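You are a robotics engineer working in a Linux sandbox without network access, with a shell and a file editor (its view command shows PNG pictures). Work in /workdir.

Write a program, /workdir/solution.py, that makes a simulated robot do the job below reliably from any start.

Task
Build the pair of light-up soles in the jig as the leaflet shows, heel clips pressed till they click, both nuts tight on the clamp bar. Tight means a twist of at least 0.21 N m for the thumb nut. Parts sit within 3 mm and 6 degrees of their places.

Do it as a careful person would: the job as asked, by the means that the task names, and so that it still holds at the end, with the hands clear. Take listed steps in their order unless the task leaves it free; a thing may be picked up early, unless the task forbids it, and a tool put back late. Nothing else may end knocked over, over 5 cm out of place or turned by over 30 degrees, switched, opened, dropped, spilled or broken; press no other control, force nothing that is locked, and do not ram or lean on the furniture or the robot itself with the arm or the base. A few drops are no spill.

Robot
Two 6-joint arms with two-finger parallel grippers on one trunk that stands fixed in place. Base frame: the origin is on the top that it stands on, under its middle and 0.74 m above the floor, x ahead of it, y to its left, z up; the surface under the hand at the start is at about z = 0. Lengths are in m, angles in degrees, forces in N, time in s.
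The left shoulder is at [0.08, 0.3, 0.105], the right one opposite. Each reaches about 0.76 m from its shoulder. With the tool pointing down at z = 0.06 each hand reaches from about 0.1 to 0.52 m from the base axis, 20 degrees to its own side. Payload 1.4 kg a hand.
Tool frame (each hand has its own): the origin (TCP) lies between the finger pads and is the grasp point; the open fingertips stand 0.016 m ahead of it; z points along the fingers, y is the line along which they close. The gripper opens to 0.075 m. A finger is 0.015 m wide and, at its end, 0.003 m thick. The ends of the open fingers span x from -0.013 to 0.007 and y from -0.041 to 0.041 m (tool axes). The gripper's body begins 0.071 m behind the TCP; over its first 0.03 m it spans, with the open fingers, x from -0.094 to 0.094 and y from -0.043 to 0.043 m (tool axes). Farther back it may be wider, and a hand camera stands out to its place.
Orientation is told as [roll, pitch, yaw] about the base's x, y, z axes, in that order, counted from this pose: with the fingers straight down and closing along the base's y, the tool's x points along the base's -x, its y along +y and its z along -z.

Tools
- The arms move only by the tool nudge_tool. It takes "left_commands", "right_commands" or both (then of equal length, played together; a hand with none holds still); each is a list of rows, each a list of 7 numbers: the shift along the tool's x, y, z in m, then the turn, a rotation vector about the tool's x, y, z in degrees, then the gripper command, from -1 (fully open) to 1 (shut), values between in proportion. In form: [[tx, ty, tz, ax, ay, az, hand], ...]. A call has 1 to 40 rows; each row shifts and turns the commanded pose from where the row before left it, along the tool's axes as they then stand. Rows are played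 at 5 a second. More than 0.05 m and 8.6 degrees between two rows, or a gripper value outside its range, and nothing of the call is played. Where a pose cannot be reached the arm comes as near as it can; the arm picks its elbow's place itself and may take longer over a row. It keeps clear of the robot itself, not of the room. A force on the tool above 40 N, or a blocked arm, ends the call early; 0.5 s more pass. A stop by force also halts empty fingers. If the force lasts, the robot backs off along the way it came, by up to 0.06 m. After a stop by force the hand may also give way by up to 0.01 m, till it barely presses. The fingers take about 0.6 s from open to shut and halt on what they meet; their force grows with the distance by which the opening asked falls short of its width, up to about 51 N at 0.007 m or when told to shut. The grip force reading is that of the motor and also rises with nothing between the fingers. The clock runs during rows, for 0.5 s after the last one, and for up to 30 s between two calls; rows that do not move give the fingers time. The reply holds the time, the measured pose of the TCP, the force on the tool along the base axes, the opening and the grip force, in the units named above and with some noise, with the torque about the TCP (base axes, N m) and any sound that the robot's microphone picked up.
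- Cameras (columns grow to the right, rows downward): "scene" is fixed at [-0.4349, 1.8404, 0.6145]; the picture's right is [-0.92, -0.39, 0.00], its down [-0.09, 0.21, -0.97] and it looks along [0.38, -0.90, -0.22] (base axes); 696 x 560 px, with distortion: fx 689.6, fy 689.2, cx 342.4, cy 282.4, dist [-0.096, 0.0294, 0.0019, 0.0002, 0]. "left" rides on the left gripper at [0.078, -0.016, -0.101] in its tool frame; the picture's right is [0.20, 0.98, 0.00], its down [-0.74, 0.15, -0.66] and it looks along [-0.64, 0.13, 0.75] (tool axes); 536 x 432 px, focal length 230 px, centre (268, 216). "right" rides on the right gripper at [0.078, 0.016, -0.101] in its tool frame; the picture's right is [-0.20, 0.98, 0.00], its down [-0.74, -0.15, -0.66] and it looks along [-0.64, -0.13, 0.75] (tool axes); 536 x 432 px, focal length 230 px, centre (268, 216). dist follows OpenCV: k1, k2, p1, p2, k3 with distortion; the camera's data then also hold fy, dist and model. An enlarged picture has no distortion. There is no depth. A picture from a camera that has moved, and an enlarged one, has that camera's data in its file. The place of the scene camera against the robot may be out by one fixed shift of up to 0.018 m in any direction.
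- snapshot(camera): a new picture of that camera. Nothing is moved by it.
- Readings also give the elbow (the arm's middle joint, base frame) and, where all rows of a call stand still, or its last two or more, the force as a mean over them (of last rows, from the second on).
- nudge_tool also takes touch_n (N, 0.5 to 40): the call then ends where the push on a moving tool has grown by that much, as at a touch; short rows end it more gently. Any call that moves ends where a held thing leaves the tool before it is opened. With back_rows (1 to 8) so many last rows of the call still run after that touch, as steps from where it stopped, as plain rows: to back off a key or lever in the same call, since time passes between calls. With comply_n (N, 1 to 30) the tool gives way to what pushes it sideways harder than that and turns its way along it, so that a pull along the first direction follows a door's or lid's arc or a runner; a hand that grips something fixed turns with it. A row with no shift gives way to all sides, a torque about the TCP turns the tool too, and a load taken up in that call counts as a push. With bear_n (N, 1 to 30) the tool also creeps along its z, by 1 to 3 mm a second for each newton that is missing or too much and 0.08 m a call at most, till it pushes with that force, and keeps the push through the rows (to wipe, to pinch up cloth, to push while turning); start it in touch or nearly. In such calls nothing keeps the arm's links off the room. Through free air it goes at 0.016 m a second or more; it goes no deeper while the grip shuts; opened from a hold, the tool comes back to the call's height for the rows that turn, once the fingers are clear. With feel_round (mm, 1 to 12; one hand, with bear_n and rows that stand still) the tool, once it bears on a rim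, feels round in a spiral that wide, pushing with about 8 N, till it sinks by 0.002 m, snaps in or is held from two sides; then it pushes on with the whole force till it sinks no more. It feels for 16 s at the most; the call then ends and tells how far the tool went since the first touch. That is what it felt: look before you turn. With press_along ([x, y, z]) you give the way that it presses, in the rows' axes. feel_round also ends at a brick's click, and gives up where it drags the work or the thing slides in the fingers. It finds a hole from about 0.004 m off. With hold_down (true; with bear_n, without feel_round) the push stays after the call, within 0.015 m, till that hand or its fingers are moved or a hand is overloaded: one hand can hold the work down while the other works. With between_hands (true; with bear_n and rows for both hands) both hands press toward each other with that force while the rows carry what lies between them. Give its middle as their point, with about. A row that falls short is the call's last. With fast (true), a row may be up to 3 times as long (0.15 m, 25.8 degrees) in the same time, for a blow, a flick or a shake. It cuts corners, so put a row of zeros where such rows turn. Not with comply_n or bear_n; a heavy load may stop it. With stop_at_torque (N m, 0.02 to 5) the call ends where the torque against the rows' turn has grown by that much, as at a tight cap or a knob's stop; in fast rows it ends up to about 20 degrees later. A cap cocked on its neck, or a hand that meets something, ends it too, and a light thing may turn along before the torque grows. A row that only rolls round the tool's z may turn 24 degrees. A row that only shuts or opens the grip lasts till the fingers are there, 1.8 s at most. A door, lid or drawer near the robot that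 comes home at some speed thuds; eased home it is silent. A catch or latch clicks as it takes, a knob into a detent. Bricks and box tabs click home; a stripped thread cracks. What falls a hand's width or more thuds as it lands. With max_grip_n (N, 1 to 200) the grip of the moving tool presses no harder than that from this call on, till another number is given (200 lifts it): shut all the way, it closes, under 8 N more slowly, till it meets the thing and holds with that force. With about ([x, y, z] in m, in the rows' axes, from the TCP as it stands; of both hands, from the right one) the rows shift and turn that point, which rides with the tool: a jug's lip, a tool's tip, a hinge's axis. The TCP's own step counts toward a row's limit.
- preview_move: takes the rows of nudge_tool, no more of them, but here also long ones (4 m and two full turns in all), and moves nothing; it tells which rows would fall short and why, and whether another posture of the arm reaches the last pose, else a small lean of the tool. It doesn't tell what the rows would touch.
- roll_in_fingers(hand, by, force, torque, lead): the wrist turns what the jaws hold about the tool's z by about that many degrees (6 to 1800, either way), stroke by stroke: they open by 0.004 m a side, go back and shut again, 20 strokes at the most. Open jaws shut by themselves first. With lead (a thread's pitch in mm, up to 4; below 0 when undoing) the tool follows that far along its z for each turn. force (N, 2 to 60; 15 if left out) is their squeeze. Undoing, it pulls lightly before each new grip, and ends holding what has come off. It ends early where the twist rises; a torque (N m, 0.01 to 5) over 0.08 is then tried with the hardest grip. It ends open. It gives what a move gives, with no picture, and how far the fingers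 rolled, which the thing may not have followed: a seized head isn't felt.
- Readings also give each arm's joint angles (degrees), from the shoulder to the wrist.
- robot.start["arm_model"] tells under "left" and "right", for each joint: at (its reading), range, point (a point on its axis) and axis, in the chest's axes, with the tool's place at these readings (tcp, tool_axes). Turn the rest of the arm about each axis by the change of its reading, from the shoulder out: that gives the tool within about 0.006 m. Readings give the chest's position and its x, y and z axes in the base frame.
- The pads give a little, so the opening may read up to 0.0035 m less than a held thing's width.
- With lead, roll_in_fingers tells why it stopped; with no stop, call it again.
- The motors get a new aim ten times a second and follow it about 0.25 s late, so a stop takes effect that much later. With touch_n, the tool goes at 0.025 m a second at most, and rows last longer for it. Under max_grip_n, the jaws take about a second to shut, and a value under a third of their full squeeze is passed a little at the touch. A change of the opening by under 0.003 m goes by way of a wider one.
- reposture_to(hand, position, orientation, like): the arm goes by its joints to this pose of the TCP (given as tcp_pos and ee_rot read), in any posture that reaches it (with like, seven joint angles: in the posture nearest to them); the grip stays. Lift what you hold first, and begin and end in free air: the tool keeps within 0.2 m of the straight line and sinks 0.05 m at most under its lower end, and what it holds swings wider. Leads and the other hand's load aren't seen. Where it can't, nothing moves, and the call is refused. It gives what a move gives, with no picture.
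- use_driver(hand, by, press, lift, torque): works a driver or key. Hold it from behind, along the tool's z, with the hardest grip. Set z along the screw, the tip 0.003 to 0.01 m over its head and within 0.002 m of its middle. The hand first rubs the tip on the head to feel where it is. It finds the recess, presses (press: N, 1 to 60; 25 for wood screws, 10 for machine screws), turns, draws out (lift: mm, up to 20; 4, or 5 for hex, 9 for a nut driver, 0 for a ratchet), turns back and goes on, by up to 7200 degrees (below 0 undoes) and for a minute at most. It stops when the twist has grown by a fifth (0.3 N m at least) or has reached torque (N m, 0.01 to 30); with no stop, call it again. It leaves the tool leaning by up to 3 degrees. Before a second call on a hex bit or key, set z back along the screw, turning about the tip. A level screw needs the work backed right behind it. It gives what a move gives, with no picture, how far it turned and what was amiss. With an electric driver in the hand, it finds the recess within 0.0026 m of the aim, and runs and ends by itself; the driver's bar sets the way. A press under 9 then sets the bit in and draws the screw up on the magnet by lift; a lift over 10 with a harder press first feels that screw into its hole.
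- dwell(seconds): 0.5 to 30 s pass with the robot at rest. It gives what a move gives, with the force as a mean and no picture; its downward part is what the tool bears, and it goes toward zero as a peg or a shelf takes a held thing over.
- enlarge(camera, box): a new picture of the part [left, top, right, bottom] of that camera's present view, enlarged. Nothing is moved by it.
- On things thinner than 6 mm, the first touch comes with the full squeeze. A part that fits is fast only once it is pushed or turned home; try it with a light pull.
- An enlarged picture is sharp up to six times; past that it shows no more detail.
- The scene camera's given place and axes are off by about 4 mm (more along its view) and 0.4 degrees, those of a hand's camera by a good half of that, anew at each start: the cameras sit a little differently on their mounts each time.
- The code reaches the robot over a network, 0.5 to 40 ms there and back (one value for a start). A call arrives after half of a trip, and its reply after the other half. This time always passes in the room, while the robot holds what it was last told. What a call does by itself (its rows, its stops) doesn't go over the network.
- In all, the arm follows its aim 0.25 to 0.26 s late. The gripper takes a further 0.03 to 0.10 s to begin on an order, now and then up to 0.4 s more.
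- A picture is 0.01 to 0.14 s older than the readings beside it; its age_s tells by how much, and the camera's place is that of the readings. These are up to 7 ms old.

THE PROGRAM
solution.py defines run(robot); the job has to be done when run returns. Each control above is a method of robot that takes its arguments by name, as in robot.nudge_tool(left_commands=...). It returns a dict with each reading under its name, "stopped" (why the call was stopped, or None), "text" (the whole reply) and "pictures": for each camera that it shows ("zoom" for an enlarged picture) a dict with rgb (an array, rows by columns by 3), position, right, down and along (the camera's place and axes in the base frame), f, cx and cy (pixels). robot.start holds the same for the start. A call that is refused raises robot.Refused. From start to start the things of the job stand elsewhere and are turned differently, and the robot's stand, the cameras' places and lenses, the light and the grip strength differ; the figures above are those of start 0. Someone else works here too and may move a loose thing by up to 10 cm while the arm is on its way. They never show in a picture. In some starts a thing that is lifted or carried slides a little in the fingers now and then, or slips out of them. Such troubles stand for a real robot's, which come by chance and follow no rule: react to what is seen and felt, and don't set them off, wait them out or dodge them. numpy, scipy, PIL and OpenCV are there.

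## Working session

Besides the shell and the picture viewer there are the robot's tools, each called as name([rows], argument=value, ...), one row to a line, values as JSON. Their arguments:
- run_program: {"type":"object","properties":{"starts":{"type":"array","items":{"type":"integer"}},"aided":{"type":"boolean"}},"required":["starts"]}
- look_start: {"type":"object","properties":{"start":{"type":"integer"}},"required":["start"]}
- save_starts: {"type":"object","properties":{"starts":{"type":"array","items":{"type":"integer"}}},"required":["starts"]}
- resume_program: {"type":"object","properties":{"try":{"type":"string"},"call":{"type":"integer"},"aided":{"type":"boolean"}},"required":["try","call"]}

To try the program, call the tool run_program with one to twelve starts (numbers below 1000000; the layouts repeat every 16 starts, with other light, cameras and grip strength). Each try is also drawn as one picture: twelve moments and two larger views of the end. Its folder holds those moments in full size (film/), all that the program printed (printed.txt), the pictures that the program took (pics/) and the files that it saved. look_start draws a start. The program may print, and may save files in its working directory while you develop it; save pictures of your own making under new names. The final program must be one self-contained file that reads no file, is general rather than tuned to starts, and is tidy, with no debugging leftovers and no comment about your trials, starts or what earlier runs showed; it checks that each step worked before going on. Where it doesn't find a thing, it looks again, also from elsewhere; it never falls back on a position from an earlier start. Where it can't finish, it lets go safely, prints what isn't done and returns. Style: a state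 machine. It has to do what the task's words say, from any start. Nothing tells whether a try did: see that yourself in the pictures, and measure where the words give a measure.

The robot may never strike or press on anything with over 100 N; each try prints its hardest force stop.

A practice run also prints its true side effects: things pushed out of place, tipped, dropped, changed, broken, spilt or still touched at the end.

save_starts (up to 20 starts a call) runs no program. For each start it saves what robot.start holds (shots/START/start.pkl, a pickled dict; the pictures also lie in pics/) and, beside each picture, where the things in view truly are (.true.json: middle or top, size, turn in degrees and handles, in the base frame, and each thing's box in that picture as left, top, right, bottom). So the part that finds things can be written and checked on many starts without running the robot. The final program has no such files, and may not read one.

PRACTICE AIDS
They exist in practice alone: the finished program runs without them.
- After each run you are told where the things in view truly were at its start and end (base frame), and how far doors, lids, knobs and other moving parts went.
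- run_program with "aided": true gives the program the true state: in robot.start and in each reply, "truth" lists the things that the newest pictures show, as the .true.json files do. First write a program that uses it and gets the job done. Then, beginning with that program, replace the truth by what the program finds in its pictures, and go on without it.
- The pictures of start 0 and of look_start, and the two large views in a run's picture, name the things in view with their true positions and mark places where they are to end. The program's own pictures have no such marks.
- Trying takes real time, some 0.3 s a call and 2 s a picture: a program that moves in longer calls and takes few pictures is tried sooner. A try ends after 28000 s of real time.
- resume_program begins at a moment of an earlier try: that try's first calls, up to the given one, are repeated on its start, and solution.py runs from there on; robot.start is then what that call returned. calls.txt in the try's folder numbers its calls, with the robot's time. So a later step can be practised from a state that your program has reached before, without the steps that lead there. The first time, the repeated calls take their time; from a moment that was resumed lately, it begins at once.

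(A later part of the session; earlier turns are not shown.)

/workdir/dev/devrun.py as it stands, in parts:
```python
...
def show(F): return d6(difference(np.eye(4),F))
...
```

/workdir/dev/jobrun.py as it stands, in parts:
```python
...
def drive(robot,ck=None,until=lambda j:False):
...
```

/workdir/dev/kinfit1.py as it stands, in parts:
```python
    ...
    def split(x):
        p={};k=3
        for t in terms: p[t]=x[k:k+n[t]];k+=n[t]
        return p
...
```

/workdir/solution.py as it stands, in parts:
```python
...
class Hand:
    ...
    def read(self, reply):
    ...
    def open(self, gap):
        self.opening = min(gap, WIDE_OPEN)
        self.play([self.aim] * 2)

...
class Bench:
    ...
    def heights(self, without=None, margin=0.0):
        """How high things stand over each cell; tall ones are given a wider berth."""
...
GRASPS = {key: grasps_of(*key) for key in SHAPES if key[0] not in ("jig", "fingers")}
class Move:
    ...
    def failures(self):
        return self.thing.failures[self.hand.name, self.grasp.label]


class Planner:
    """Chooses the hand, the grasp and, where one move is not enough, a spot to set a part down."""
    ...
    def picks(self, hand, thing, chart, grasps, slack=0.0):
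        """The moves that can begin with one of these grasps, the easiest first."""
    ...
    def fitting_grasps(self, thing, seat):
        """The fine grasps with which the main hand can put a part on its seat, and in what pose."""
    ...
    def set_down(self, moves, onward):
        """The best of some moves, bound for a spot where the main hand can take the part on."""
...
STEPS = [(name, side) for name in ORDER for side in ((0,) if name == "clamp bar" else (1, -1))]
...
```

```bash
cd /workdir; ls runs/045_start139; grep -n "left the tool" runs/045_start139/calls.txt | head; sed -n 95,100p runs/045_start139/calls.txt | cut -c1-300; cat runs/045_start139/printed.txt | cut -c1-400 | tail -12
```

```text
calls.txt
film
film.png
pics
printed.txt
solution.py
95 126.4 s nudge_tool
96 126.4 s snapshot
97 128.6 s nudge_tool
98 128.6 s snapshot
99 130.8 s nudge_tool
100 130.8 s snapshot
fit: the outsole has slipped from the left hand
ferry: the outsole has slipped from the left hand
ferry: the outsole has slipped from the left hand
ferry: the outsole has slipped from the left hand
ferry: the heel clip has slipped from the right hand
Both soles are built and clamped.
```

View /workdir/runs/045_start139/film.png

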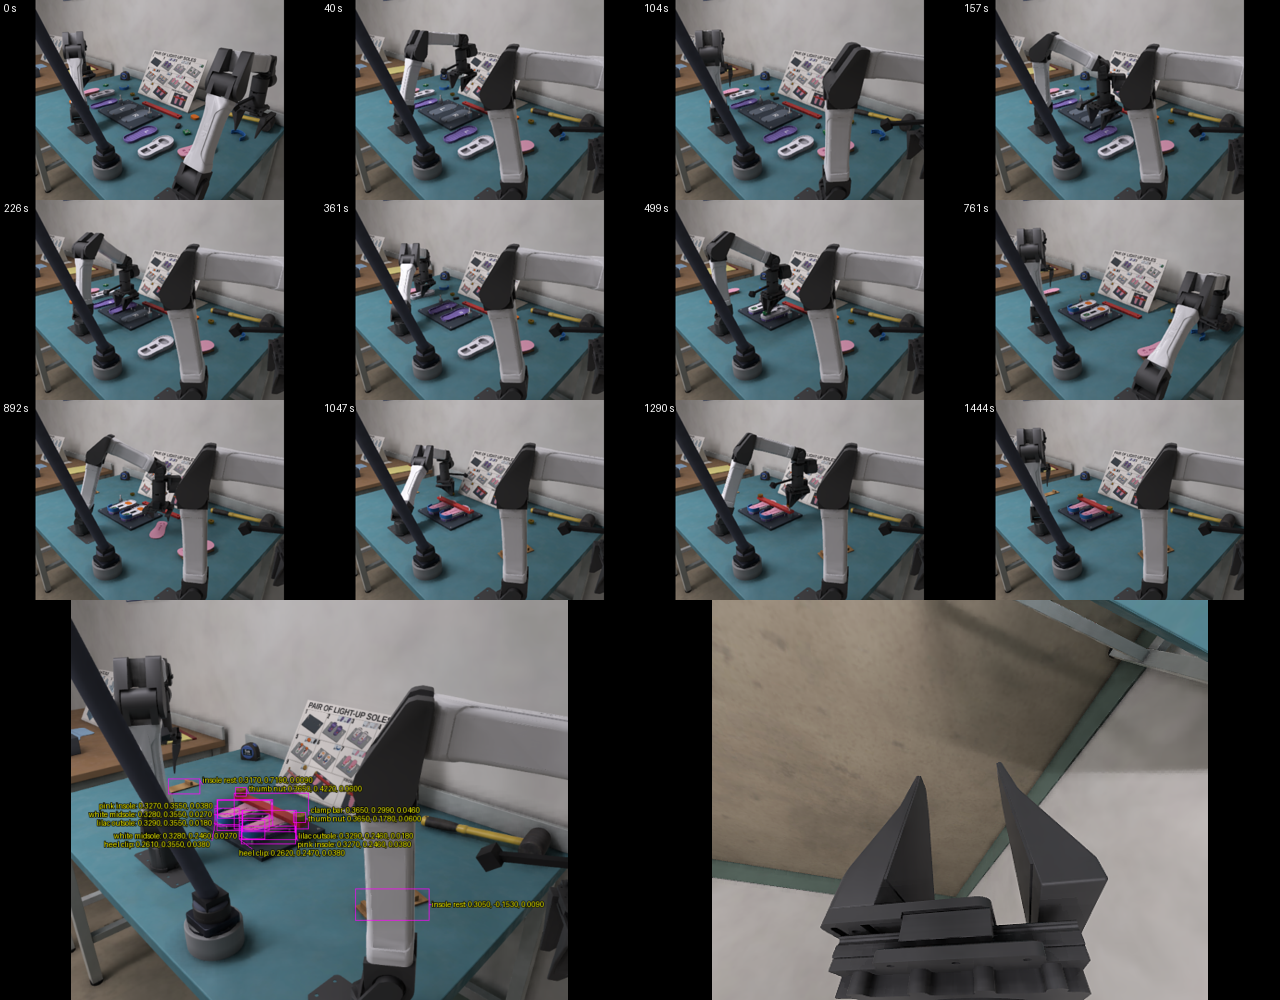

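```bash
cd /workdir; cat dev/jobrun.py; cat > dev/x_two.py <<'EOF'
from jobrun import *
def run(robot):
    base.STEPS[:]=base.STEPS[:2]
    drive(robot)
EOF
echo "import sys;sys.path.insert(0,'/workdir/dev');from x_two import run" > solution.py
```

```text
from devrun import *
import traceback
def wrapf(obj,name,after):
    f=getattr(obj,name)
    def g(*a,**k):
        r=f(*a,**k);after(r,*a,**k);return r
    setattr(obj,name,g)
JOB=[None];VERB=[1]
def extra(r): return (r['stopped'] or '')+' '.join(l for l in r['text'].split('\n') if not l.startswith(('left_','right_','time_s','chest','left joints','right joints','stops so far')))[:260]
def relof(h):
    j=JOB[0];m=j.move
    if m is not None and h.load is not None and m.final: return 'rel '+str(show(inverse(m.base.frame@m.seat)@h.frame@h.hold))
    return 'at '+str(show(h.frame))
def p_play(r,h,aims,rest=0,**o):
    e=extra(r)
    if o or e: log(f'   [{h.robot.n}] {h.name[0]} {o}',relof(h),'F',h.force,'T',h.twist,'gap',mm(h.gap),e)
wrapf(Hand,'play',p_play)
wrapf(Hand,'settle',lambda r,h,f,*a,**k: VERB[0] and log(f'   [{h.robot.n}] settled',d6(difference(f,h.frame))))
FITS=[];LAST=[None]
def p_fit(r,pics,bodies,pivot,doubt,reach,others=(),start=None):
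    FITS.append(r);r.change=r.frame@inverse(pivot);LAST[0]=r.all=(pics,bodies,others,r)
wrapf(base,'fit_edges',p_fit)
def pic(tag):
    pics,bodies,others,r=LAST[0]
    ims=[draw(p,[(s,r.change@f) for s,f in bodies],others,scale=1.5) for p in pics]
    savepic(f'v{JOB[0].robot.n:04d}_{tag}',np.hstack([cv2.resize(i,(804,648)) for i in ims]))
def p_g(tag):
    def f(r,j,view,*a,**k):
        if FITS:
            b=max(FITS,key=lambda x:x.support)
            if VERB[0]: log(f'   [{j.robot.n}] {tag} n={len(FITS)} sup {b.support:.2f} seen 0 step',d6(b.step),(relof(view.hand) if tag=='jig' and view.hand.load else ''))
            LAST[0]=b.all
            if b.support<.75 or VERB[0]>1: pic(tag)
        FITS.clear()
    return f
def p_gauge(r,j,view,things,doubt,*a,**k):
    thing=things[0];b=r[0];LAST[0]=b.all;log(f'   [{j.robot.n}] gauge {thing.name} z{doubt[2]} sup {b.support:.2f} seen {b.in_colour*100:.0f} step',d6(b.step))
    if b.support<.75 and j.state!='inspect' or VERB[0]>1: pic(thing.name.split()[-1]+str(doubt[2]))
    FITS.clear()
wrapf(Job,'gauge',p_gauge)
_g=Job.gauge
def _gauge(j,view,things,doubt,reach,*a):
    if j.state=='check' and things[0] is j.move.thing: _g(j,view,things,[2,2,4,4,4,3],reach)
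    return _g(j,view,things,doubt,reach,*a)
Job.gauge=_gauge
def p_on(r,j,view,thing):
    log('   ONPLACE',None if r is None else show(inverse(j.place)@r))
    ims=[draw(p,[] if r is None else [(thing.shape,inverse(view.camera)@r)],[],scale=1.5) for p in view.pictures[-1:]]
    savepic(f'v{j.robot.n:04d}_on',np.hstack([cv2.resize(i,(536,432)) for i in ims]))
wrapf(Job,'find_on_place',p_on)
wrapf(Job,'take_aim',lambda r,j:log('        ->',relof(j.main)))
for n,t in(('gauge_load','load'),('spot','spot')):
    if hasattr(Job,n): wrapf(Job,n,p_g(t))
wrapf(Job,'look',lambda *a,**k:FITS.clear())
def p_print(*a): print(*a);log('!!',*a)
base.print=p_print
def drive(robot,ck=None,until=lambda j:False):
    if ck: robot,job=restore(robot,ck if ck[0]=='/' else '/workdir/runs/'+ck)
    else: robot=Counting(robot);job=Job(robot)
    JOB[0]=job
    while job.state and not until(job):
        m=job.move
        log(f'== {job.state} {job.step} [{robot.n}] t={robot.t:.0f}',(f'{m.thing.form} {m.hand.name} {"final" if m.final else show(m.goal)[[0,1,5]]} thing {show(m.thing.frame)} grasp {show(m.grasp.frame)} gap {mm(m.gap)}' if job.state=='approach' else ''))
        try:
            job.state=job.advance()
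            if job.state=='recover' and LAST[0]: pic('trouble')
        except Exception as e:
            log(traceback.format_exc());print('CRASH',job.state,job.step,repr(e))
            break
        if job.state: save(robot,job,f'{robot.n}_{job.state}')
    log('END',job.state,job.step,f't={robot.t:.0f} cpu={time.process_time():.0f}')
    return job

def offline(run,ck,**k):
    """replays a run's trace from a checkpoint, in tmp/off"""
    os.makedirs('/workdir/tmp/off',exist_ok=True);os.chdir('/workdir/tmp/off');os.system('rm -f *')
    try: return drive(Replay(run,int(ck.split('_')[0])),f'{run}/ck_{ck}.pkl',**k)
    except EndOfTrace as e: print('end of trace',e);return JOB[0]

base.log=log;base.show=show;base.savepic=savepic
```

run_program(starts=[139])

```text
start 139: the program ran to its end; ended at 219 s after 160 calls; force stops 0; side effects: none; picture: runs/046_start139/film.png
truly, at the start (base frame, m): lilac outsole middle [0.236, 0.099, 0.006], turned -93.0 degrees; white midsole middle [0.368, 0.628, 0.012], turned -93.0 degrees; light module middle [0.492, 0.783, 0.006], turned -66.0 degrees; arch shank middle [0.487, 0.434, 0.006], turned -112.0 degrees; gel pad middle [0.18, 0.666, 0.006], turned -110.0 degrees; pink insole middle [0.317, 0.72, 0.02], turned -90.0 degrees; lilac outsole middle [0.305, 0.504, 0.006], turned -93.0 degrees; white midsole middle [0.21, -0.029, 0.012], turned -92.0 degrees; light module middle [0.391, -0.038, 0.006], turned 151.0 degrees; arch shank middle [0.408, 0.028, 0.006], turned -69.0 degrees; gel pad middle [0.536, 0.026, 0.006], turned -103.0 degrees; pink insole middle [0.305, -0.154, 0.02], turned -109.0 degrees; clamp bar middle [0.48, 0.214, 0.006], turned -89.0 degrees; heel clip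 middle [0.549, 0.631, 0.01], turned -13.0 degrees; thumb nut middle [0.509, 0.497, 0.008], turned 93.0 degrees; heel clip middle [0.533, -0.22, 0.01], turned 63.0 degrees
truly, at the end (base frame, m): lilac outsole middle [0.33, 0.354, 0.018], turned -90.0 degrees; white midsole middle [0.368, 0.628, 0.012], turned -93.0 degrees; light module middle [0.492, 0.783, 0.006], turned -66.0 degrees; arch shank middle [0.487, 0.434, 0.006], turned -112.0 degrees; gel pad middle [0.18, 0.666, 0.006], turned -110.0 degrees; pink insole middle [0.317, 0.72, 0.02], turned -90.0 degrees; lilac outsole middle [0.329, 0.246, 0.018], turned -90.0 degrees; white midsole middle [0.21, -0.029, 0.012], turned -92.0 degrees; arch shank middle [0.408, 0.028, 0.006], turned -69.0 degrees; gel pad middle [0.536, 0.026, 0.006], turned -103.0 degrees; pink insole middle [0.305, -0.154, 0.02], turned -109.0 degrees; clamp bar middle [0.48, 0.214, 0.006], turned -89.0 degrees; heel clip middle [0.549, 0.631, 0.01], turned -13.0 degrees; thumb nut middle [0.509, 0.497, 0.008], turned 93.0 degrees; heel clip middle [0.533, -0.22, 0.01], turned 63.0 degrees; thumb nut middle [0.547, -0.064, 0.008], turned -45.0 degrees
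Both soles are built and clamped.
```

```bash
cd /workdir; cut -c1-220 runs/046_start139/log.txt | tail -70; cat src/h_plan.py
```

```text
== survey ('outsole', 1) [0] t=0 
== choose ('outsole', 1) [110] t=144 
== approach ('outsole', 1) [110] t=144 1 left final thing [226.46  96.62   0.     0.     0.    -2.98] grasp [-18.     1.06   3.     0.     0.     0.  ] gap 75.0
   [113] spot n=1 sup 1.00 seen 0 step [ 0.12 -0.09 -0.4   0.2  -0.14 -0.15] 
== grip ('outsole', 1) [113] t=158 
   [115] l {'heed': 0} at [207.93  98.01  19.61  -0.02  -0.14  -3.32] F [ 1.3 -0.4  0.2] T 0.0 gap 74.5 
   [115] settled [-0.5  -0.37 -1.39 -0.02 -0.14 -0.2 ]
   [117] l {'heed': 0} at [208.77  98.71   2.79  -0.02  -0.15  -3.12] F [0.2 1.  0.2] T -0.01 gap 74.5 
   [117] settled [ 0.34  0.33 -0.21 -0.03 -0.15 -0.  ]
   [118] l {'max_grip_n': 200} at [208.28  98.78   2.5    0.19  -0.06  -3.21] F [-0.8  0.   0.1] T -0.04 gap 58.7 
== fit ('outsole', 1) [119] t=167 
   [122] load n=1 sup 0.97 seen 0 step [ 0.38 -0.07 -0.48  0.13  0.12  0.23] 
   [122] gauge jig z1.5 sup 0.99 seen 98 step [-0.21 -0.28 -0.18 -0.12  0.04  0.18]
        -> rel [ 1.22 -0.17 37.38  0.41 -0.15 -0.06]
   [125] load n=1 sup 0.98 seen 0 step [0.02 0.01 0.01 0.11 0.03 0.  ] 
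   [125] gauge jig z1.5 sup 0.99 seen 98 step [ 0.29 -0.03 -0.02 -0.   -0.01 -0.05]
        -> rel [-0.29  0.7  18.57  0.52 -0.02  0.19]
== insert ('outsole', 1) [125] t=174 
   [126] l {'heed': 0} rel [ 0.28 -0.34 14.92 -0.09  0.09 -0.11] F [0.1 0.  0. ] T 0.03 gap 58.7 
   [126] settled [ 0.29 -0.28  0.95 -0.09  0.09 -0.11]
   [127] l {'bear_n': 4} rel [ 0.07 -0.34  3.32 -0.09  0.09 -0.21] F [ 0.3  0.  -0.1] T 0.02 gap 58.7 
   [128] l {'bear_n': 4} rel [ 0.7  -0.18 -0.52 -0.09 -0.01 -0.21] F [0.2 0.4 4.5] T 0.04 gap 58.7 
== let_go ('outsole', 1) [128] t=178 
   [129] l {'bear_n': 7} rel [ 0.83 -0.09 -0.69 -0.1  -0.11 -0.21] F [1.5 0.  6.8] T 0.0 gap 58.7 
== check ('outsole', 1) [132] t=184 
   [134] gauge jig z1.5 sup 0.98 seen 97 step [-0.27 -0.   -0.04  0.07  0.04 -0.01]
   [134] gauge outsole z4 sup 1.00 seen 100 step [ 0.31 -0.16  0.03  0.07 -0.03 -0.25]
   [134] gauge outsole z0.4 sup 1.00 seen 100 step [ 0.31 -0.16  0.04  0.02 -0.02 -0.25]
== choose ('outsole', -1) [134] t=184 
== approach ('outsole', -1) [134] t=184 -1 left final thing [294.57 501.09   0.     0.     0.    -3.06] grasp [-18.    -1.06   3.     0.     0.     0.  ] gap 75.0
   [137] spot n=1 sup 1.00 seen 0 step [ 0.01  0.74 -0.13 -0.15  0.03  0.17] 
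== grip ('outsole', -1) [137] t=187 
   [139] l {'heed': 0} at [276.2  501.28  19.1    0.09   0.14  -2.96] F [-0.4  0.   0.6] T -0.01 gap 74.6 
   [139] settled [-0.46 -0.5  -1.9   0.1   0.14 -0.06]
   [141] l {'heed': 0} at [275.79 500.47   1.37  -0.22  -0.05  -2.75] F [0.  0.3 0.2] T -0.04 gap 74.6 
   [142] l {'heed': 0} at [277.42 501.96   3.51  -0.03  -0.26  -2.85] F [-0.3 -0.2  0.4] T 0.01 gap 74.6 
   [142] settled [ 0.75  0.17  0.51 -0.04 -0.25  0.05]
   [143] l {'max_grip_n': 200} at [276.9  501.73   3.23  -0.13  -0.15  -2.75] F [ 0.4 -0.2  1.4] T -0.02 gap 58.7 
== fit ('outsole', -1) [144] t=197 
   [147] load n=1 sup 0.99 seen 0 step [ 0.34 -0.07 -0.46 -0.1   0.18  0.07] 
   [147] gauge jig z1.5 sup 0.97 seen 95 step [-0.15 -0.8   0.06  0.09 -0.02 -0.21]
   [147] gauge jig z0.8 sup 0.96 seen 95 step [-0.03  0.09  0.04 -0.05  0.05  0.  ]
        -> rel [ 1.97  0.93 37.82 -0.4   0.27  0.41]
   [150] load n=1 sup 0.99 seen 0 step [-0.02  0.01  0.02 -0.02  0.03  0.01] 
   [150] gauge jig z1.5 sup 0.96 seen 93 step [ 0.27  0.08 -0.2   0.04 -0.06  0.02]
   [150] gauge jig z0.8 sup 0.94 seen 93 step [-0.04  0.18  0.12 -0.09  0.05  0.  ]
        -> rel [-0.18  0.13 18.16 -0.26 -0.09  0.28]
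== insert ('outsole', -1) [150] t=204 
   [151] l {'heed': 0} rel [ 0.33  0.04 14.3   0.15 -0.1  -0.01] F [0.2 0.6 0.2] T 0.0 gap 58.7 
   [151] settled [ 0.34  0.03  0.27  0.15 -0.1  -0.01]
   [152] l {'bear_n': 4} rel [ 0.25 -0.13  2.41  0.25 -0.1  -0.01] F [0.3 0.9 1.4] T 0.0 gap 58.7 
   [153] l {'bear_n': 4} rel [ 0.55  0.03 -0.46  0.15 -0.1  -0.01] F [1.  0.4 4.8] T -0.02 gap 58.7 
== let_go ('outsole', -1) [153] t=209 
   [154] l {'bear_n': 7} rel [ 0.55 -0.09 -0.56  0.15 -0.1  -0.11] F [1.2 0.4 6. ] T 0.02 gap 58.7 
== check ('outsole', -1) [157] t=214 
   [159] gauge jig z1.5 sup 0.98 seen 96 step [-0.16  0.41  0.3   0.05 -0.08  0.06]
   [159] gauge jig z0.8 sup 0.96 seen 95 step [-0.04  0.15  0.09 -0.09  0.06  0.01]
   [159] gauge outsole z4 sup 1.00 seen 100 step [-1.28 -0.01  0.05  0.01  0.   -0.14]
   [159] gauge outsole z0.4 sup 1.00 seen 100 step [-1.28 -0.01  0.04  0.   -0.   -0.14]
== choose None [159] t=214 
== finish None [159] t=214 
!! Both soles are built and clamped.
END None None t=219 cpu=27


# -------------------------------------------------------------------------------------- grasps

BAR_GRIP = 56.0


class Grasp:
    """A way to hold a part: the grip frame in the part's frame.

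    A `fine` grasp is good for fitting the part; the others serve only to bring it nearer. The
    `landing` is the grasp as it is when the part has been set down. A part that is gripped askew
    may turn in the fingers till it is only `narrowest` wide.
    """

    def __init__(self, place, yaw, lean, width, fine, cost, narrowest=np.inf):
        x, y, height = place
        if height > 0:
            height = max(height, min(height, 2.5) + 5.5 * abs(np.sin(lean)))
        self.frame = flat_pose(x * MM, y * MM, height * MM, yaw) @ pose(turn([0, -lean, 0]))
        self.width, self.narrowest = width * MM, min(width, narrowest) * MM
        self.fine, self.label = fine, (x, y, yaw)
        self.cost, self.landing = cost + (lean / (12 * DEG)) ** 2 + 2 * (lean != 0), self

    def fits(self, gap):
        """Whether shut fingers with this gap can be holding the part."""
        widest = self.width + (3 if self.fine else 5) * MM
        return max(self.narrowest - 8 * MM, 0.5 * MM) < gap < widest

    def fouls(self, shape):
        """Whether the fingers would meet the part anywhere but where they are to hold it."""
        x, y, z = (apply(inverse(self.frame), shape.edges[:, :3] * MM) / MM).T
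        far, thick = (np.interp(z, FINGER[:, 0], FINGER[:, k]) for k in (1, 2))
        aside = np.abs(y) - self.width / MM / 2
        return np.any((z > -1) & (x > -7) & (x < far + 2) & (aside > 4.5) & (aside < thick + 9))

    def hand_frame(self, frame, gap=0.0):
        """The hand's pose for a part at `frame`, with the fingertips clear of the bench.

        The hand follows a part's tilt only by a third, and reaches down to its lower side.
        """
        aligned = frame @ self.frame
        hand = moved(aligned, np.r_[0, 0, 0, 2 / 3 * np.cross(frame[:3, 2], UP)])
        height = hand[2, 3] - self.width / 2 * (abs(aligned[2, 1]) - abs(hand[2, 1]))
        lowest = 0.6 * MM + 6 * MM * abs(hand[2, 0]) + gap / 2 * abs(hand[2, 1])
        return pose(hand[:3, :3], (*hand[:2, 3], max(height, lowest)))


def breadth(outline, yaw, offset=0.0):
    """Where fingers that close across `yaw`, `offset` off the middle, meet an outline."""
    ends = np.vstack([outline, outline[:1]]) @ turn([0, 0, yaw])[:2, :2]
    dense = np.vstack([np.linspace(start, end, int(np.linalg.norm(end - start)) + 2)
                       for start, end in zip(ends, ends[1:])])
    across = dense[np.abs(dense[:, 0] - offset) < 5.5, 1]
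    return turn([0, 0, yaw])[:2, :2] @ [offset, (across.max() + across.min()) / 2], np.ptp(across)


def righting_grasps(shape, middle):
    """Grasps along the axis about which a part has fallen.

    Most of them land it with another lean of the hand, and so turn it back onto its feet.
    """
    middle, grasps = apply(shape.lie, middle), []
    for spin, way, lean in itertools.product(shape.spins, (1, -1), range(-32, 49, 8)):
        yaw = spin + (way < 0) * np.pi
        tip = middle - turn([0, 0, yaw]) @ turn([0, -lean * DEG, 0]) @ [0, 0, 4]
        place, width = (*tip[:2], max(tip[2], 2.5)), breadth(shape.outline, 0, middle[0])[1]
        grasps.append(Grasp(place, yaw, lean * DEG, width, False, 0))
        for landing in (46, -32):
            back = np.sign(shape.fall) * way * (landing - lean)
            if back >= shape.least_turn:
                grasp = Grasp(place, yaw, lean * DEG, width, False, abs(90 - back) / 2.5)
                final = (way < 0) * np.pi - shape.yaw * DEG
                hand = pose(turn([0, 0, final]) @ turn([0, -landing * DEG, 0]))
                points = apply(hand @ inverse(grasp.frame), shape.edges[:, :3] * MM) / MM
                grasp.landing = Grasp((*-points[:, :2].mean(0), max(-points[:, 2].min(), 2.5)),
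                                      final, landing * DEG, width, False, 0)
                grasps.append(grasp)
    return grasps


def grasps_of(name, form):
    shape = SHAPES[name, form]
    outline, grasps = shape.outline, []

    def add(point, height, yaw, width, fine, cost, steepest, narrowest=np.inf):
        for lean in np.r_[0, -10, -20, -28, 8:steepest + 1:4] * DEG:
            grasps.append(
                Grasp((*point, height), yaw, lean, width, fine and lean == 0, cost, narrowest))

    def add_all_round(point, height, yaws):
        for yaw in yaws:
            askew = 0 if shape.period < 20 * DEG else abs(wrap(yaw, np.pi / 2)) / DEG
            width = breadth(outline, yaw)[1]
            add(point, height, yaw, width, askew < 1 and not shape.tipped,
                (askew > 1) * 2 + askew / 6 + width / 10, 48,
                np.ptp(outline, axis=0).min() if askew > 1 else width)

    def add_pinches(loop, wall, height, cost, steepest):
        for at, along in loop:
            middle = at + wall / 2 * np.array([-along[1], along[0]])
            for way in (1, -1):
                add(middle, height, np.arctan2(*way * along[::-1]), wall, False, cost, steepest)

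    tangents = list(zip(outline, unit(np.gradient(outline, axis=0))))
    if shape.tipped:
        middle = {"heel clip": (12, 0, 9.4), "thumb nut": (0, 0, 10.6)}.get(name, (0, 0, 5.7))
        grasps = righting_grasps(shape, middle)
        yaws = np.arange(0, 360, 15) * DEG
        if name != "heel clip":
            add_all_round((0, 0), max(shape.height / MM / 2 - 4, 2.5), yaws)
        elif form != "on its head":
            across = np.abs(np.sin(yaws)) > 0.6
            add_all_round((0, 0), max(apply(shape.lie, (-18, 0, 9.4))[2] - 6, 1.5), yaws[across])
    elif name in SOLES:
        height = {"outsole": 3.0, "midsole": 10.0, "insole": 1.3}[name]
        for offset, yaw in itertools.product((-18, -52, 5), (0, np.pi)):
            (point, width), fine = breadth(outline, 0, offset), offset == -18
            depth = 0.0 if fine and name == "insole" else height
            add(point, depth, yaw, width, fine, 4 * (not fine), 28)
        point, width = breadth(outline, 0, -18)
        wall = {"outsole": 2.6, "midsole": 19.5}.get(name)
        for yaw, flank in itertools.product((0, np.pi), (1, -1) if wall else ()):
            add(point + [0, flank * (width - wall) / 2], height + 2.5, yaw, wall, False, 6, 28)
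        if name == "outsole":
            add_pinches(tangents[1::22], wall, height + 2.5, 9, 12)
    elif name == "clamp bar":
        for yaw in (0, np.pi):
            add((-BAR_GRIP * np.cos(yaw), 0), 3.0, yaw, breadth(outline, 0)[1], True, 0, 20)
            for offset in (0, BAR_GRIP * np.cos(yaw), 90, -90):
                add((offset, 0), 3.0, yaw, breadth(outline, 0)[1], False, abs(offset) / 15, 20)
    elif name == "heel clip":
        point, width = breadth(outline, 0, 12)
        for yaw in (0, np.pi):
            add(point, 7.0, yaw, width, True, 0, 48)
        add_pinches(tangents[6:len(outline) // 2 - 5:3], 2.8, 11.0, 3, 48)
    else:
        add_all_round((0, 0), 5.5, np.arange(0, 360, 10) * DEG)
    return [grasp for grasp in grasps if not grasp.fouls(shape)]


GRASPS = {key: grasps_of(*key) for key in SHAPES if key[0] not in ("jig", "fingers")}


class Move:
    """One hand takes a part with a grasp and puts it at `goal`: its seat or a spot on the bench.

    `slack` is how far the fingertips may be kept from their depth by what lies around the part;
    `onward` are the grasps with which the part is to be taken on if it is set down.
    """

    def __init__(self, hand, thing, grasp, gap, slack, cost):
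        self.hand, self.thing, self.grasp = hand, thing, grasp
        self.gap, self.slack, self.cost = gap, slack, cost
        self.goal = self.base = self.seat = self.onward = None
        self.final, self.on_stud, self.presses = False, False, 0

    @property
    def grip_frame(self):
        return self.grasp.hand_frame(self.thing.frame, self.gap)

    @property
    def failures(self):
        return self.thing.failures[self.hand.name, self.grasp.label]


class Planner:
    """Chooses the hand, the grasp and, where one move is not enough, a spot to set a part down."""
    BACK_OFF = pose(None, (0, 0, 18 * MM))

    def __init__(self, bench, hands, main):
        self.bench, self.hands, self.main = bench, hands, main

    def room(self, hand, frames):
        room = hand.calibration.room
        return np.minimum(room(frames), room(frames @ self.BACK_OFF))

    def free_gap(self, chart, frame, grasp, slack=0.0):
        """How wide the fingers may open around a part without touching anything; or None.

        The farther a point of the hand is from the fingertips, the more room it is given.
        """
        for spare, berth in ((18, 7), (12, 4), (8, 0)):
            gap = min(grasp.width + spare * MM, WIDE_OPEN)
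            points = np.maximum(hand_points(gap + berth * MM), [-1, -1, slack])
            points = np.vstack([points, points + [0, 0, 25 * MM], points + [0, 0, 50 * MM]])
            placed = apply(grasp.hand_frame(frame, gap), points)
            heights = self.bench.look_up(chart, placed)
            if np.all(placed[:, 2] > heights + 0.07 * (heights > 0) * (points[:, 2] - slack)):
                return gap
        return None

    def picks(self, hand, thing, chart, grasps, slack=0.0):
        """The moves that can begin with one of these grasps, the easiest first."""
        frames = np.array([grasp.hand_frame(thing.frame) for grasp in grasps])
        moves = []
        for grasp, room in zip(grasps, self.room(hand, frames)):
            gap = self.free_gap(chart, thing.frame, grasp, slack) if room > 1 * DEG else None
            if gap:
                tight = max(0, 16 - (gap - grasp.width) / MM) / 2 + max(0, 4 - room / DEG)
                cost = grasp.cost + tight + slack / MM + 6 * thing.failures[hand.name, grasp.label]
                moves.append(Move(hand, thing, grasp, gap, slack, cost))
        moves = sorted(moves, key=lambda move: move.cost)
        able = (move for move in moves if hand.clears_itself(move.grip_frame))
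        return list(itertools.islice(able, 40))

    def fitting_grasps(self, thing, seat):
        """The fine grasps with which the main hand can put a part on its seat, and in what pose."""
        upright, options = (thing.name, 0 if thing.shape.tipped else thing.form), {}
        goals = np.array([seat @ flat_pose(0, 0, 0, yaw) for yaw in SHAPES[upright].spins])
        for grasp in GRASPS[upright]:
            if grasp.fine:
                frames = goals @ grasp.frame
                roll = np.abs(self.main.linkage.solve(frames)[0][:, 5])
                room = self.room(self.main, frames)
                strain = roll + 12 * np.maximum(0, 7 * DEG - room)
                strain[(room <= 0) | (roll > 112 * DEG)] = np.inf
                if strain.min() < np.inf:
                    options[grasp] = goals[strain.argmin()]
        if not options:
            raise Trouble(f"no hand reaches the place of the {thing.name}")
        return options

    def revisit(self, thing, place):
        """The move by which the main hand would have put a part on its place."""
        goals = self.fitting_grasps(thing, place)
        grasp = min(goals, key=lambda grasp: np.abs(difference(goals[grasp], thing.frame)[5]))
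        move = Move(self.main, thing, grasp, min(grasp.width + 18 * MM, WIDE_OPEN), 0.0, 0.0)
        move.goal, move.final = goals[grasp], True
        return move

    def spots(self, thing, chart):
        """Poses on bare bench where a part has room, with what speaks against each."""
        space = self.bench.elbow_room(chart)
        ahead, aside = np.arange(0.14, 0.56, 0.016), np.arange(-0.7, 0.71, 0.016)
        centres = np.stack(np.meshgrid(ahead, aside), -1)
        centres = centres[self.bench.look_up(space, centres) > 22 * MM]
        for hand in self.hands:
            centres = centres[np.linalg.norm(centres - hand.foot[:2], axis=1) > 0.2]
        outline = cv2.convexHull((thing.shape.outline * MM).astype(np.float32))[:, 0]
        outline = outline[::1 + len(outline) // 24]
        frames, costs = [], []
        for yaw in np.arange(0, 2 * np.pi, 15 * DEG):
            frame = flat_pose(0, 0, 0, yaw)
            spare = self.bench.look_up(space, centres[:, None] + outline @ frame[:2, :2].T).min(1)
            fits = spare > 8 * MM
            frames.append(np.tile(frame, (fits.sum(), 1, 1)))
            frames[-1][:, :2, 3] = centres[fits]
            costs.append(np.maximum(0, 30 - spare[fits] / MM) / 5)
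        return np.concatenate(frames), np.concatenate(costs)

    def set_down(self, moves, onward):
        """The best of some moves, bound for a spot where the main hand can take the part on."""
        chart = self.bench.heights(without=moves[0].thing)
        spots, costs = self.spots(moves[0].thing, chart)
        onward = onward[::1 + len(onward) // 8]
        handy = np.array([self.room(self.main, spots @ grasp.frame) > 5 * DEG for grasp in onward])
        middle = np.array([self.bench.jig.frame[0, 3], 0.25 * self.main.foot[1]])
        distances = np.linalg.norm(spots[:, :2, 3] - middle, axis=1)
        costs = costs + np.where(handy.any(0), 6 * distances, 100 + 66 * distances)

        def is_free(spot, grasp):
            return self.free_gap(chart, spot, grasp) is not None

        choices = []
        for move in moves:
            landings = spots @ move.grasp.landing.frame
            reached = np.flatnonzero(self.room(move.hand, landings) > 4 * DEG)
            for i in reached[np.argsort(costs[reached])][:600:3]:
                next_grasps = [grasp for grasp, able in zip(onward, handy[:, i]) if able]
                if is_free(spots[i], move.grasp.landing) and (
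                        not next_grasps or any(is_free(spots[i], grasp) for grasp in next_grasps)):
                    move.goal, move.final, move.onward = spots[i], False, onward
                    choices.append((move.cost + costs[i], move))
                    break
        if not choices:
            raise Trouble(f"there is no room to set the {moves[0].thing.name} down")
        return min(choices, key=lambda choice: choice[0])[1]

    def plan(self, thing, place):
        """The next move that brings a loose part to its place, or nearer to it."""
        chart, grasps = self.bench.heights(without=thing), GRASPS[thing.name, thing.form]
        goals = self.fitting_grasps(thing, place)
        if thing.shape.tipped:
            onward = [grasp for grasp in grasps if grasp.landing is not grasp]
            grasps = [grasp for grasp in grasps if grasp.landing is grasp]
            moves = [move for hand in self.hands
                     for move in self.picks(hand, thing, chart, onward)[:12] if move.failures < 2]
            if moves:
                return self.set_down(moves, list(goals))
        else:
            onward = list(goals)
            moves = self.picks(self.main, thing, chart, onward)
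            if moves and moves[0].failures < 2 and tilt_of(thing.frame) < 5 * DEG:
                moves[0].goal, moves[0].final, moves[0].onward = goals[moves[0].grasp], True, onward
                return moves[0]
        moves = []
        for slack in np.array([0, 4, 9, 16]) * MM:
            for hand in self.hands:
                picks = self.picks(hand, thing, chart, grasps, slack)
                moves += picks[:6] + picks[6::4]
            if any(not move.failures for move in moves):
                break
        if not moves:
            raise Trouble(f"no hand can take the {thing.name} from where it lies")
        return self.set_down(moves, onward)
```

```bash
cd /workdir; ls runs/045_start139/pics | wc -l; ls runs/045_start139/pics | grep png | sed -n 50,120p | tr '\n' ' '; ls runs/045_start139/film; sed -n 110,260p runs/045_start139/calls.txt | grep -v nudge | tr '\n' ';'
```

```text
462
115_right.png 118_right.png 120_right.png 122_right.png 124_right.png 127_right.png 132_left.png 133_zoom.png 144_left.png 145_zoom.png 147_left.png 160_left.png 161_zoom.png 176_left.png 177_zoom.png 186_left.png 187_zoom.png 189_left.png 190_zoom.png 199_left.png 200_zoom.png 202_left.png 203_zoom.png 205_left.png 208_left.png 209_zoom.png 220_left.png 222_left.png 223_zoom.png 237_left.png 240_left.png 241_zoom.png 252_left.png 254_left.png 255_zoom.png 264_left.png 265_zoom.png 267_left.png 268_zoom.png 280_left.png 281_zoom.png 283_left.png 284_zoom.png 293_left.png 294_zoom.png 296_left.png 297_zoom.png 308_left.png 309_zoom.png 311_left.png 312_zoom.png 318_left.png 319_zoom.png 322_left.png 323_zoom.png 336_left.png 337_zoom.png 340_left.png 341_zoom.png 348_left.png 349_zoom.png 351_left.png 352_zoom.png 361_left.png 362_zoom.png 364_left.png 365_zoom.png 381_left.png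 382_zoom.png 389_left.png 390_zoom.png 00_0s.png
01_40s.png
02_104s.png
03_157s.png
04_226s.png
05_361s.png
06_499s.png
07_761s.png
08_892s.png
09_1047s.png
10_1290s.png
11_1444s.png
112 157.2 s snapshot;113 157.3 s enlarge;123 174.7 s snapshot;124 174.7 s enlarge;126 176.8 s snapshot;127 181.4 s preview_move;128 181.4 s preview_move;129 181.5 s preview_move;130 181.5 s preview_move;131 181.6 s preview_move;132 181.6 s preview_move;133 181.7 s preview_move;134 181.7 s preview_move;135 181.7 s preview_move;136 181.8 s preview_move;138 183.7 s snapshot;139 183.7 s enlarge;152 204.2 s snapshot;153 204.3 s enlarge;161 218.2 s snapshot;162 218.2 s enlarge;164 220.5 s snapshot;165 220.6 s enlarge;173 230.7 s snapshot;174 230.8 s enlarge;176 233.5 s snapshot;177 233.5 s enlarge;179 237.2 s snapshot;181 243.1 s snapshot;182 243.2 s enlarge;192 258.4 s snapshot;194 265.7 s snapshot;195 265.7 s enlarge;208 284.7 s snapshot;210 291.2 s snapshot;211 291.3 s enlarge;221 312.3 s snapshot;223 317.2 s snapshot;224 317.2 s enlarge;232 330.3 s snapshot;233 330.4 s enlarge;235 332.7 s snapshot;236 332.7 s enlarge;247 347.4 s snapshot;248 347.4 s enlarge;250 352.4 s snapshot;251 352.4 s enlarge;259 366.4 s snapshot;260 366.4 s enlarge;
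```

```bash
cd /workdir; python3 -c "
import cv2,numpy as np
ns=[132,144,147,160,176,186,189,199,202,205,208,220,222,237,240,252,254,264]
ims=[]
for n in ns:
    i=cv2.imread(f'runs/045_start139/pics/{n}_left.png');i=cv2.resize(i,(322,260));cv2.putText(i,str(n),(5,20),0,.7,(0,255,255),2);ims.append(i)
ims+= [ims[0]*0]*2
cv2.imwrite('tmp/a.png',np.vstack([np.hstack(ims[i:i+5]) for i in range(0,20,5)]))"
```

```text
(no output)
```

View /workdir/tmp/a.png

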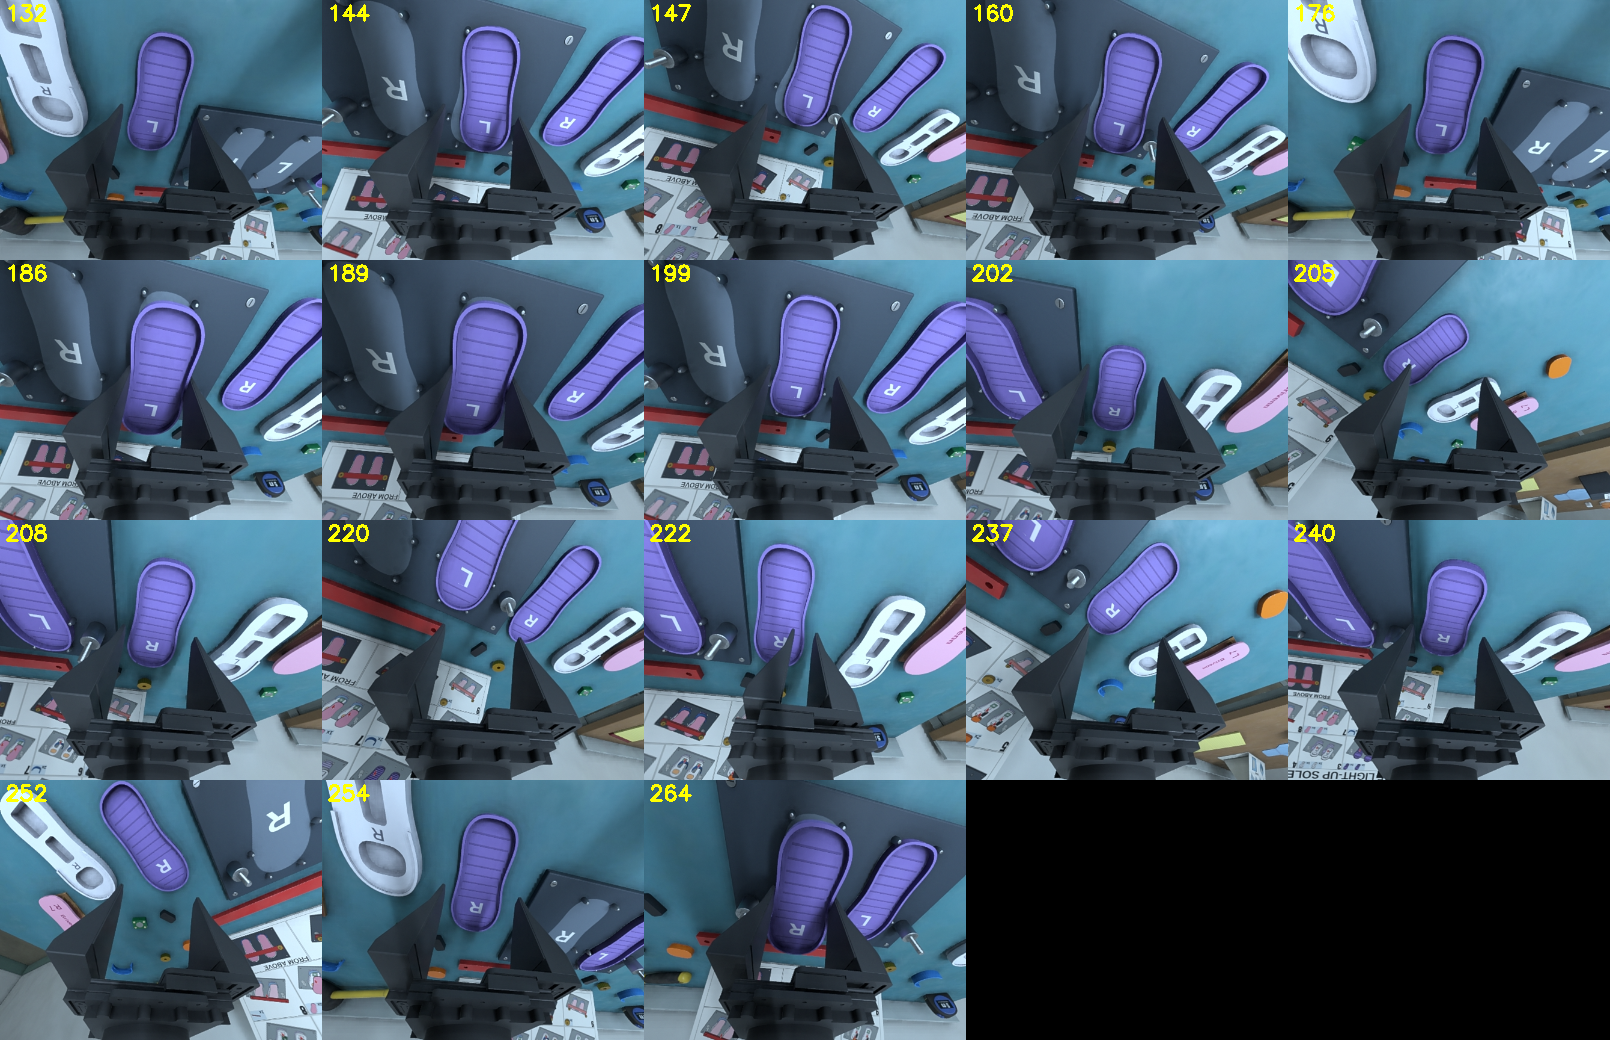

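```bash
cd /workdir; cat > dev/slipst.py <<'EOF'
import re,glob,collections,sys
st=collections.defaultdict(lambda:[0,0,0])
for f in sorted(glob.glob('runs/0[3-9]*/log.txt')):
    if int(f[5:8])<33: continue
    sol=open(f.replace('log.txt','solution.py')).read()
    if 'x_drop' in sol or 'x_seat' in sol or 'x_tip' in sol: inj=True
    else: inj=False
    key=None;drop=False
    for l in open(f):
        m=re.match(r"== approach \('([a-z ]+)', (-?\d)\) \[\d+\] t=\d+ (.*?) (left|right) (final|\[.*?\]) thing \[.*?\] grasp \[(.*?)\] gap (\S+)",l)
        if m:
            g=[float(x) for x in m[6].split()]
            key=(m[1],'final' if m[5]=='final' else 'ferry',round(g[0]) if 'sole' in m[1] or 'bar' in m[1] else 0,'pinch' if float(m[7])<(45 if 'sole' in m[1] else 25) else 'wide');drop=False
        if 'DROP' in l or 'INJ' in l: drop=True
        if key and (l.startswith('== fit') or l.startswith('== ferry')): st[key][0]+=1
        if key and 'has slipped' in l and l.startswith('!!'): st[key][2 if inj else 1]+=1
for k in sorted(st): print(k,st[k])
EOF
python3 dev/slipst.py
```

```text
('arch shank', 'ferry', 0, 'wide') [30, 0, 0]
('arch shank', 'final', 0, 'wide') [84, 0, 0]
('clamp bar', 'ferry', -56, 'wide') [1, 0, 0]
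('clamp bar', 'final', -56, 'wide') [48, 3, 0]
('clamp bar', 'final', 56, 'wide') [5, 0, 0]
('gel pad', 'ferry', 0, 'wide') [53, 0, 1]
('gel pad', 'final', 0, 'wide') [110, 0, 0]
('heel clip', 'ferry', 0, 'pinch') [74, 0, 0]
('heel clip', 'ferry', 0, 'wide') [36, 0, 0]
('heel clip', 'final', 0, 'wide') [144, 0, 0]
('insole', 'ferry', -52, 'wide') [2, 0, 0]
('insole', 'ferry', -18, 'wide') [44, 0, 0]
('insole', 'final', -18, 'wide') [109, 0, 2]
('light module', 'ferry', 0, 'wide') [84, 0, 0]
('light module', 'final', 0, 'wide') [91, 0, 0]
('midsole', 'ferry', -18, 'wide') [26, 0, 0]
('midsole', 'final', -18, 'wide') [106, 1, 0]
('outsole', 'ferry', -18, 'pinch') [5, 0, 0]
('outsole', 'ferry', -18, 'wide') [11, 0, 0]
('outsole', 'final', -18, 'wide') [103, 1, 0]
('thumb nut', 'ferry', 0, 'wide') [57, 1, 0]
('thumb nut', 'final', 0, 'wide') [72, 0, 0]
```

```bash
cd /workdir; for r in 033 034 037 039 042 045; do echo $r $(cat runs/${r}_*/printed.txt | grep -c slipped); done; cat runs/04[25]_*/printed.txt runs/03[3479]_*/printed.txt| sort | uniq -c | sort -rn | head -40; cat > dev/x_grasp.py <<'EOF'
"""ferries soles with the grasps that are seldom used"""
from jobrun import *
def run(robot):
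    base.STEPS[:]=base.STEPS[:1]
    kinds=[('heel',lambda g:abs(g.label[0]+52)<2 and g.width>.03),('toe',lambda g:abs(g.label[0]-5)<2 and g.width>.03),
           ('side',lambda g:abs(g.label[0]+18)<1 and g.width<.03),('rim',lambda g:abs(g.label[0]+18)>1 and g.width<.03)]
    todo=kinds*3;_plan=Planner.plan;rng=np.random.default_rng(0)
    def plan(p,thing,place):
        while todo:
            name,f=todo.pop(0)
            chart=p.bench.heights(without=thing);gs=[g for g in GRASPS[thing.name,thing.form] if f(g)]
            thing.failures.clear()
            if name=='rim':
                labs=list({g.label for g in gs});keep=[labs[i] for i in rng.permutation(len(labs))[:6]];gs=[g for g in gs if g.label in keep]
            moves=p.picks(p.main,thing,chart,gs)[:6]
            if moves:
                m=p.set_down(moves,list(p.fitting_grasps(thing,place)));print('KIND',name,show(m.grasp.frame));return m
        return _plan(p,thing,place)
    Planner.plan=plan
    drive(robot)
EOF
echo "import sys;sys.path.insert(0,'/workdir/dev');from x_grasp import run" > solution.py
```

```text
033 0
034 0
037 0
039 0
042 3
045 9
     43 Both soles are built and clamped.
      8 choose: no hand can take the thumb nut from where it lies
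      4 grip: the fingers missed the light module
      3 ferry: the outsole has slipped from the left hand
      2 search: the light module is nowhere to be seen
      2 search: the heel clip is nowhere to be seen
      2 screw: the thumb nut is not on its stud
      2 grip: the fingers missed the insole
      2 fit: the right arm was stopped: stopped in row 8 (right hand): the held thing left the tool; the commanded pose is now the measured one
      2 fit: the outsole has slipped from the left hand
      2 fit: the left arm was stopped: stopped in row 9 (left hand): the held thing left the tool; the commanded pose is now the measured one
      2 fit: the left arm was stopped: stopped in row 2 (left hand): the held thing left the tool; the commanded pose is now the measured one
      2 fit: the left arm was stopped: stopped in row 1 (left hand): the held thing left the tool; the commanded pose is now the measured one
      2 ferry: the left arm was stopped: stopped in row 9 (left hand): the held thing left the tool; the commanded pose is now the measured one
      1 snap: the heel clip does not click; it may be upside down
      1 search: the thumb nut is nowhere to be seen
      1 let_go: the left arm was stopped: stopped in row 1 (left hand): the held thing left the tool; the commanded pose is now the measured one
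      1 insert: the midsole does not go in
      1 insert: the insole does not go in
      1 insert: the arch shank does not go in
      1 grip: the fingers missed the thumb nut
      1 grip: the fingers missed the midsole
      1 grip: the fingers missed the heel clip
      1 grip: the fingers did not get down beside the heel clip
      1 fit: the thumb nut has slipped from the right hand
      1 fit: the right arm was stopped: stopped in row 9 (right hand): the held thing left the tool; the commanded pose is now the measured one
      1 fit: the outsole has slipped from the right hand
      1 fit: the midsole has slipped from the left hand
      1 fit: the clamp bar has slipped from the right hand
      1 ferry: the thumb nut has slipped from the right hand
      1 ferry: the left arm was stopped: stopped in row 6 (left hand): the held thing left the tool; the commanded pose is now the measured one
      1 ferry: the left arm was stopped: stopped in row 14 (left hand): the held thing left the tool; the commanded pose is now the measured one
      1 ferry: the left arm was stopped: stopped in row 1 (left hand): the held thing left the tool; the commanded pose is now the measured one
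      1 ferry: the heel clip has slipped from the right hand
      1 ferry: the heel clip has slipped from the left hand
      1 choose: no hand can take the light module from where it lies
      1 check: the insole does not sit in its place
      1 check: the clamp bar does not sit in its place
      1 Not done: right thumb nut
      1 Not done: right light module, left gel pad, right gel pad, left arch shank, right arch shank, left heel clip, right heel clip, left insole, right insole, clamp bar, left thumb nut, right thumb nut
```

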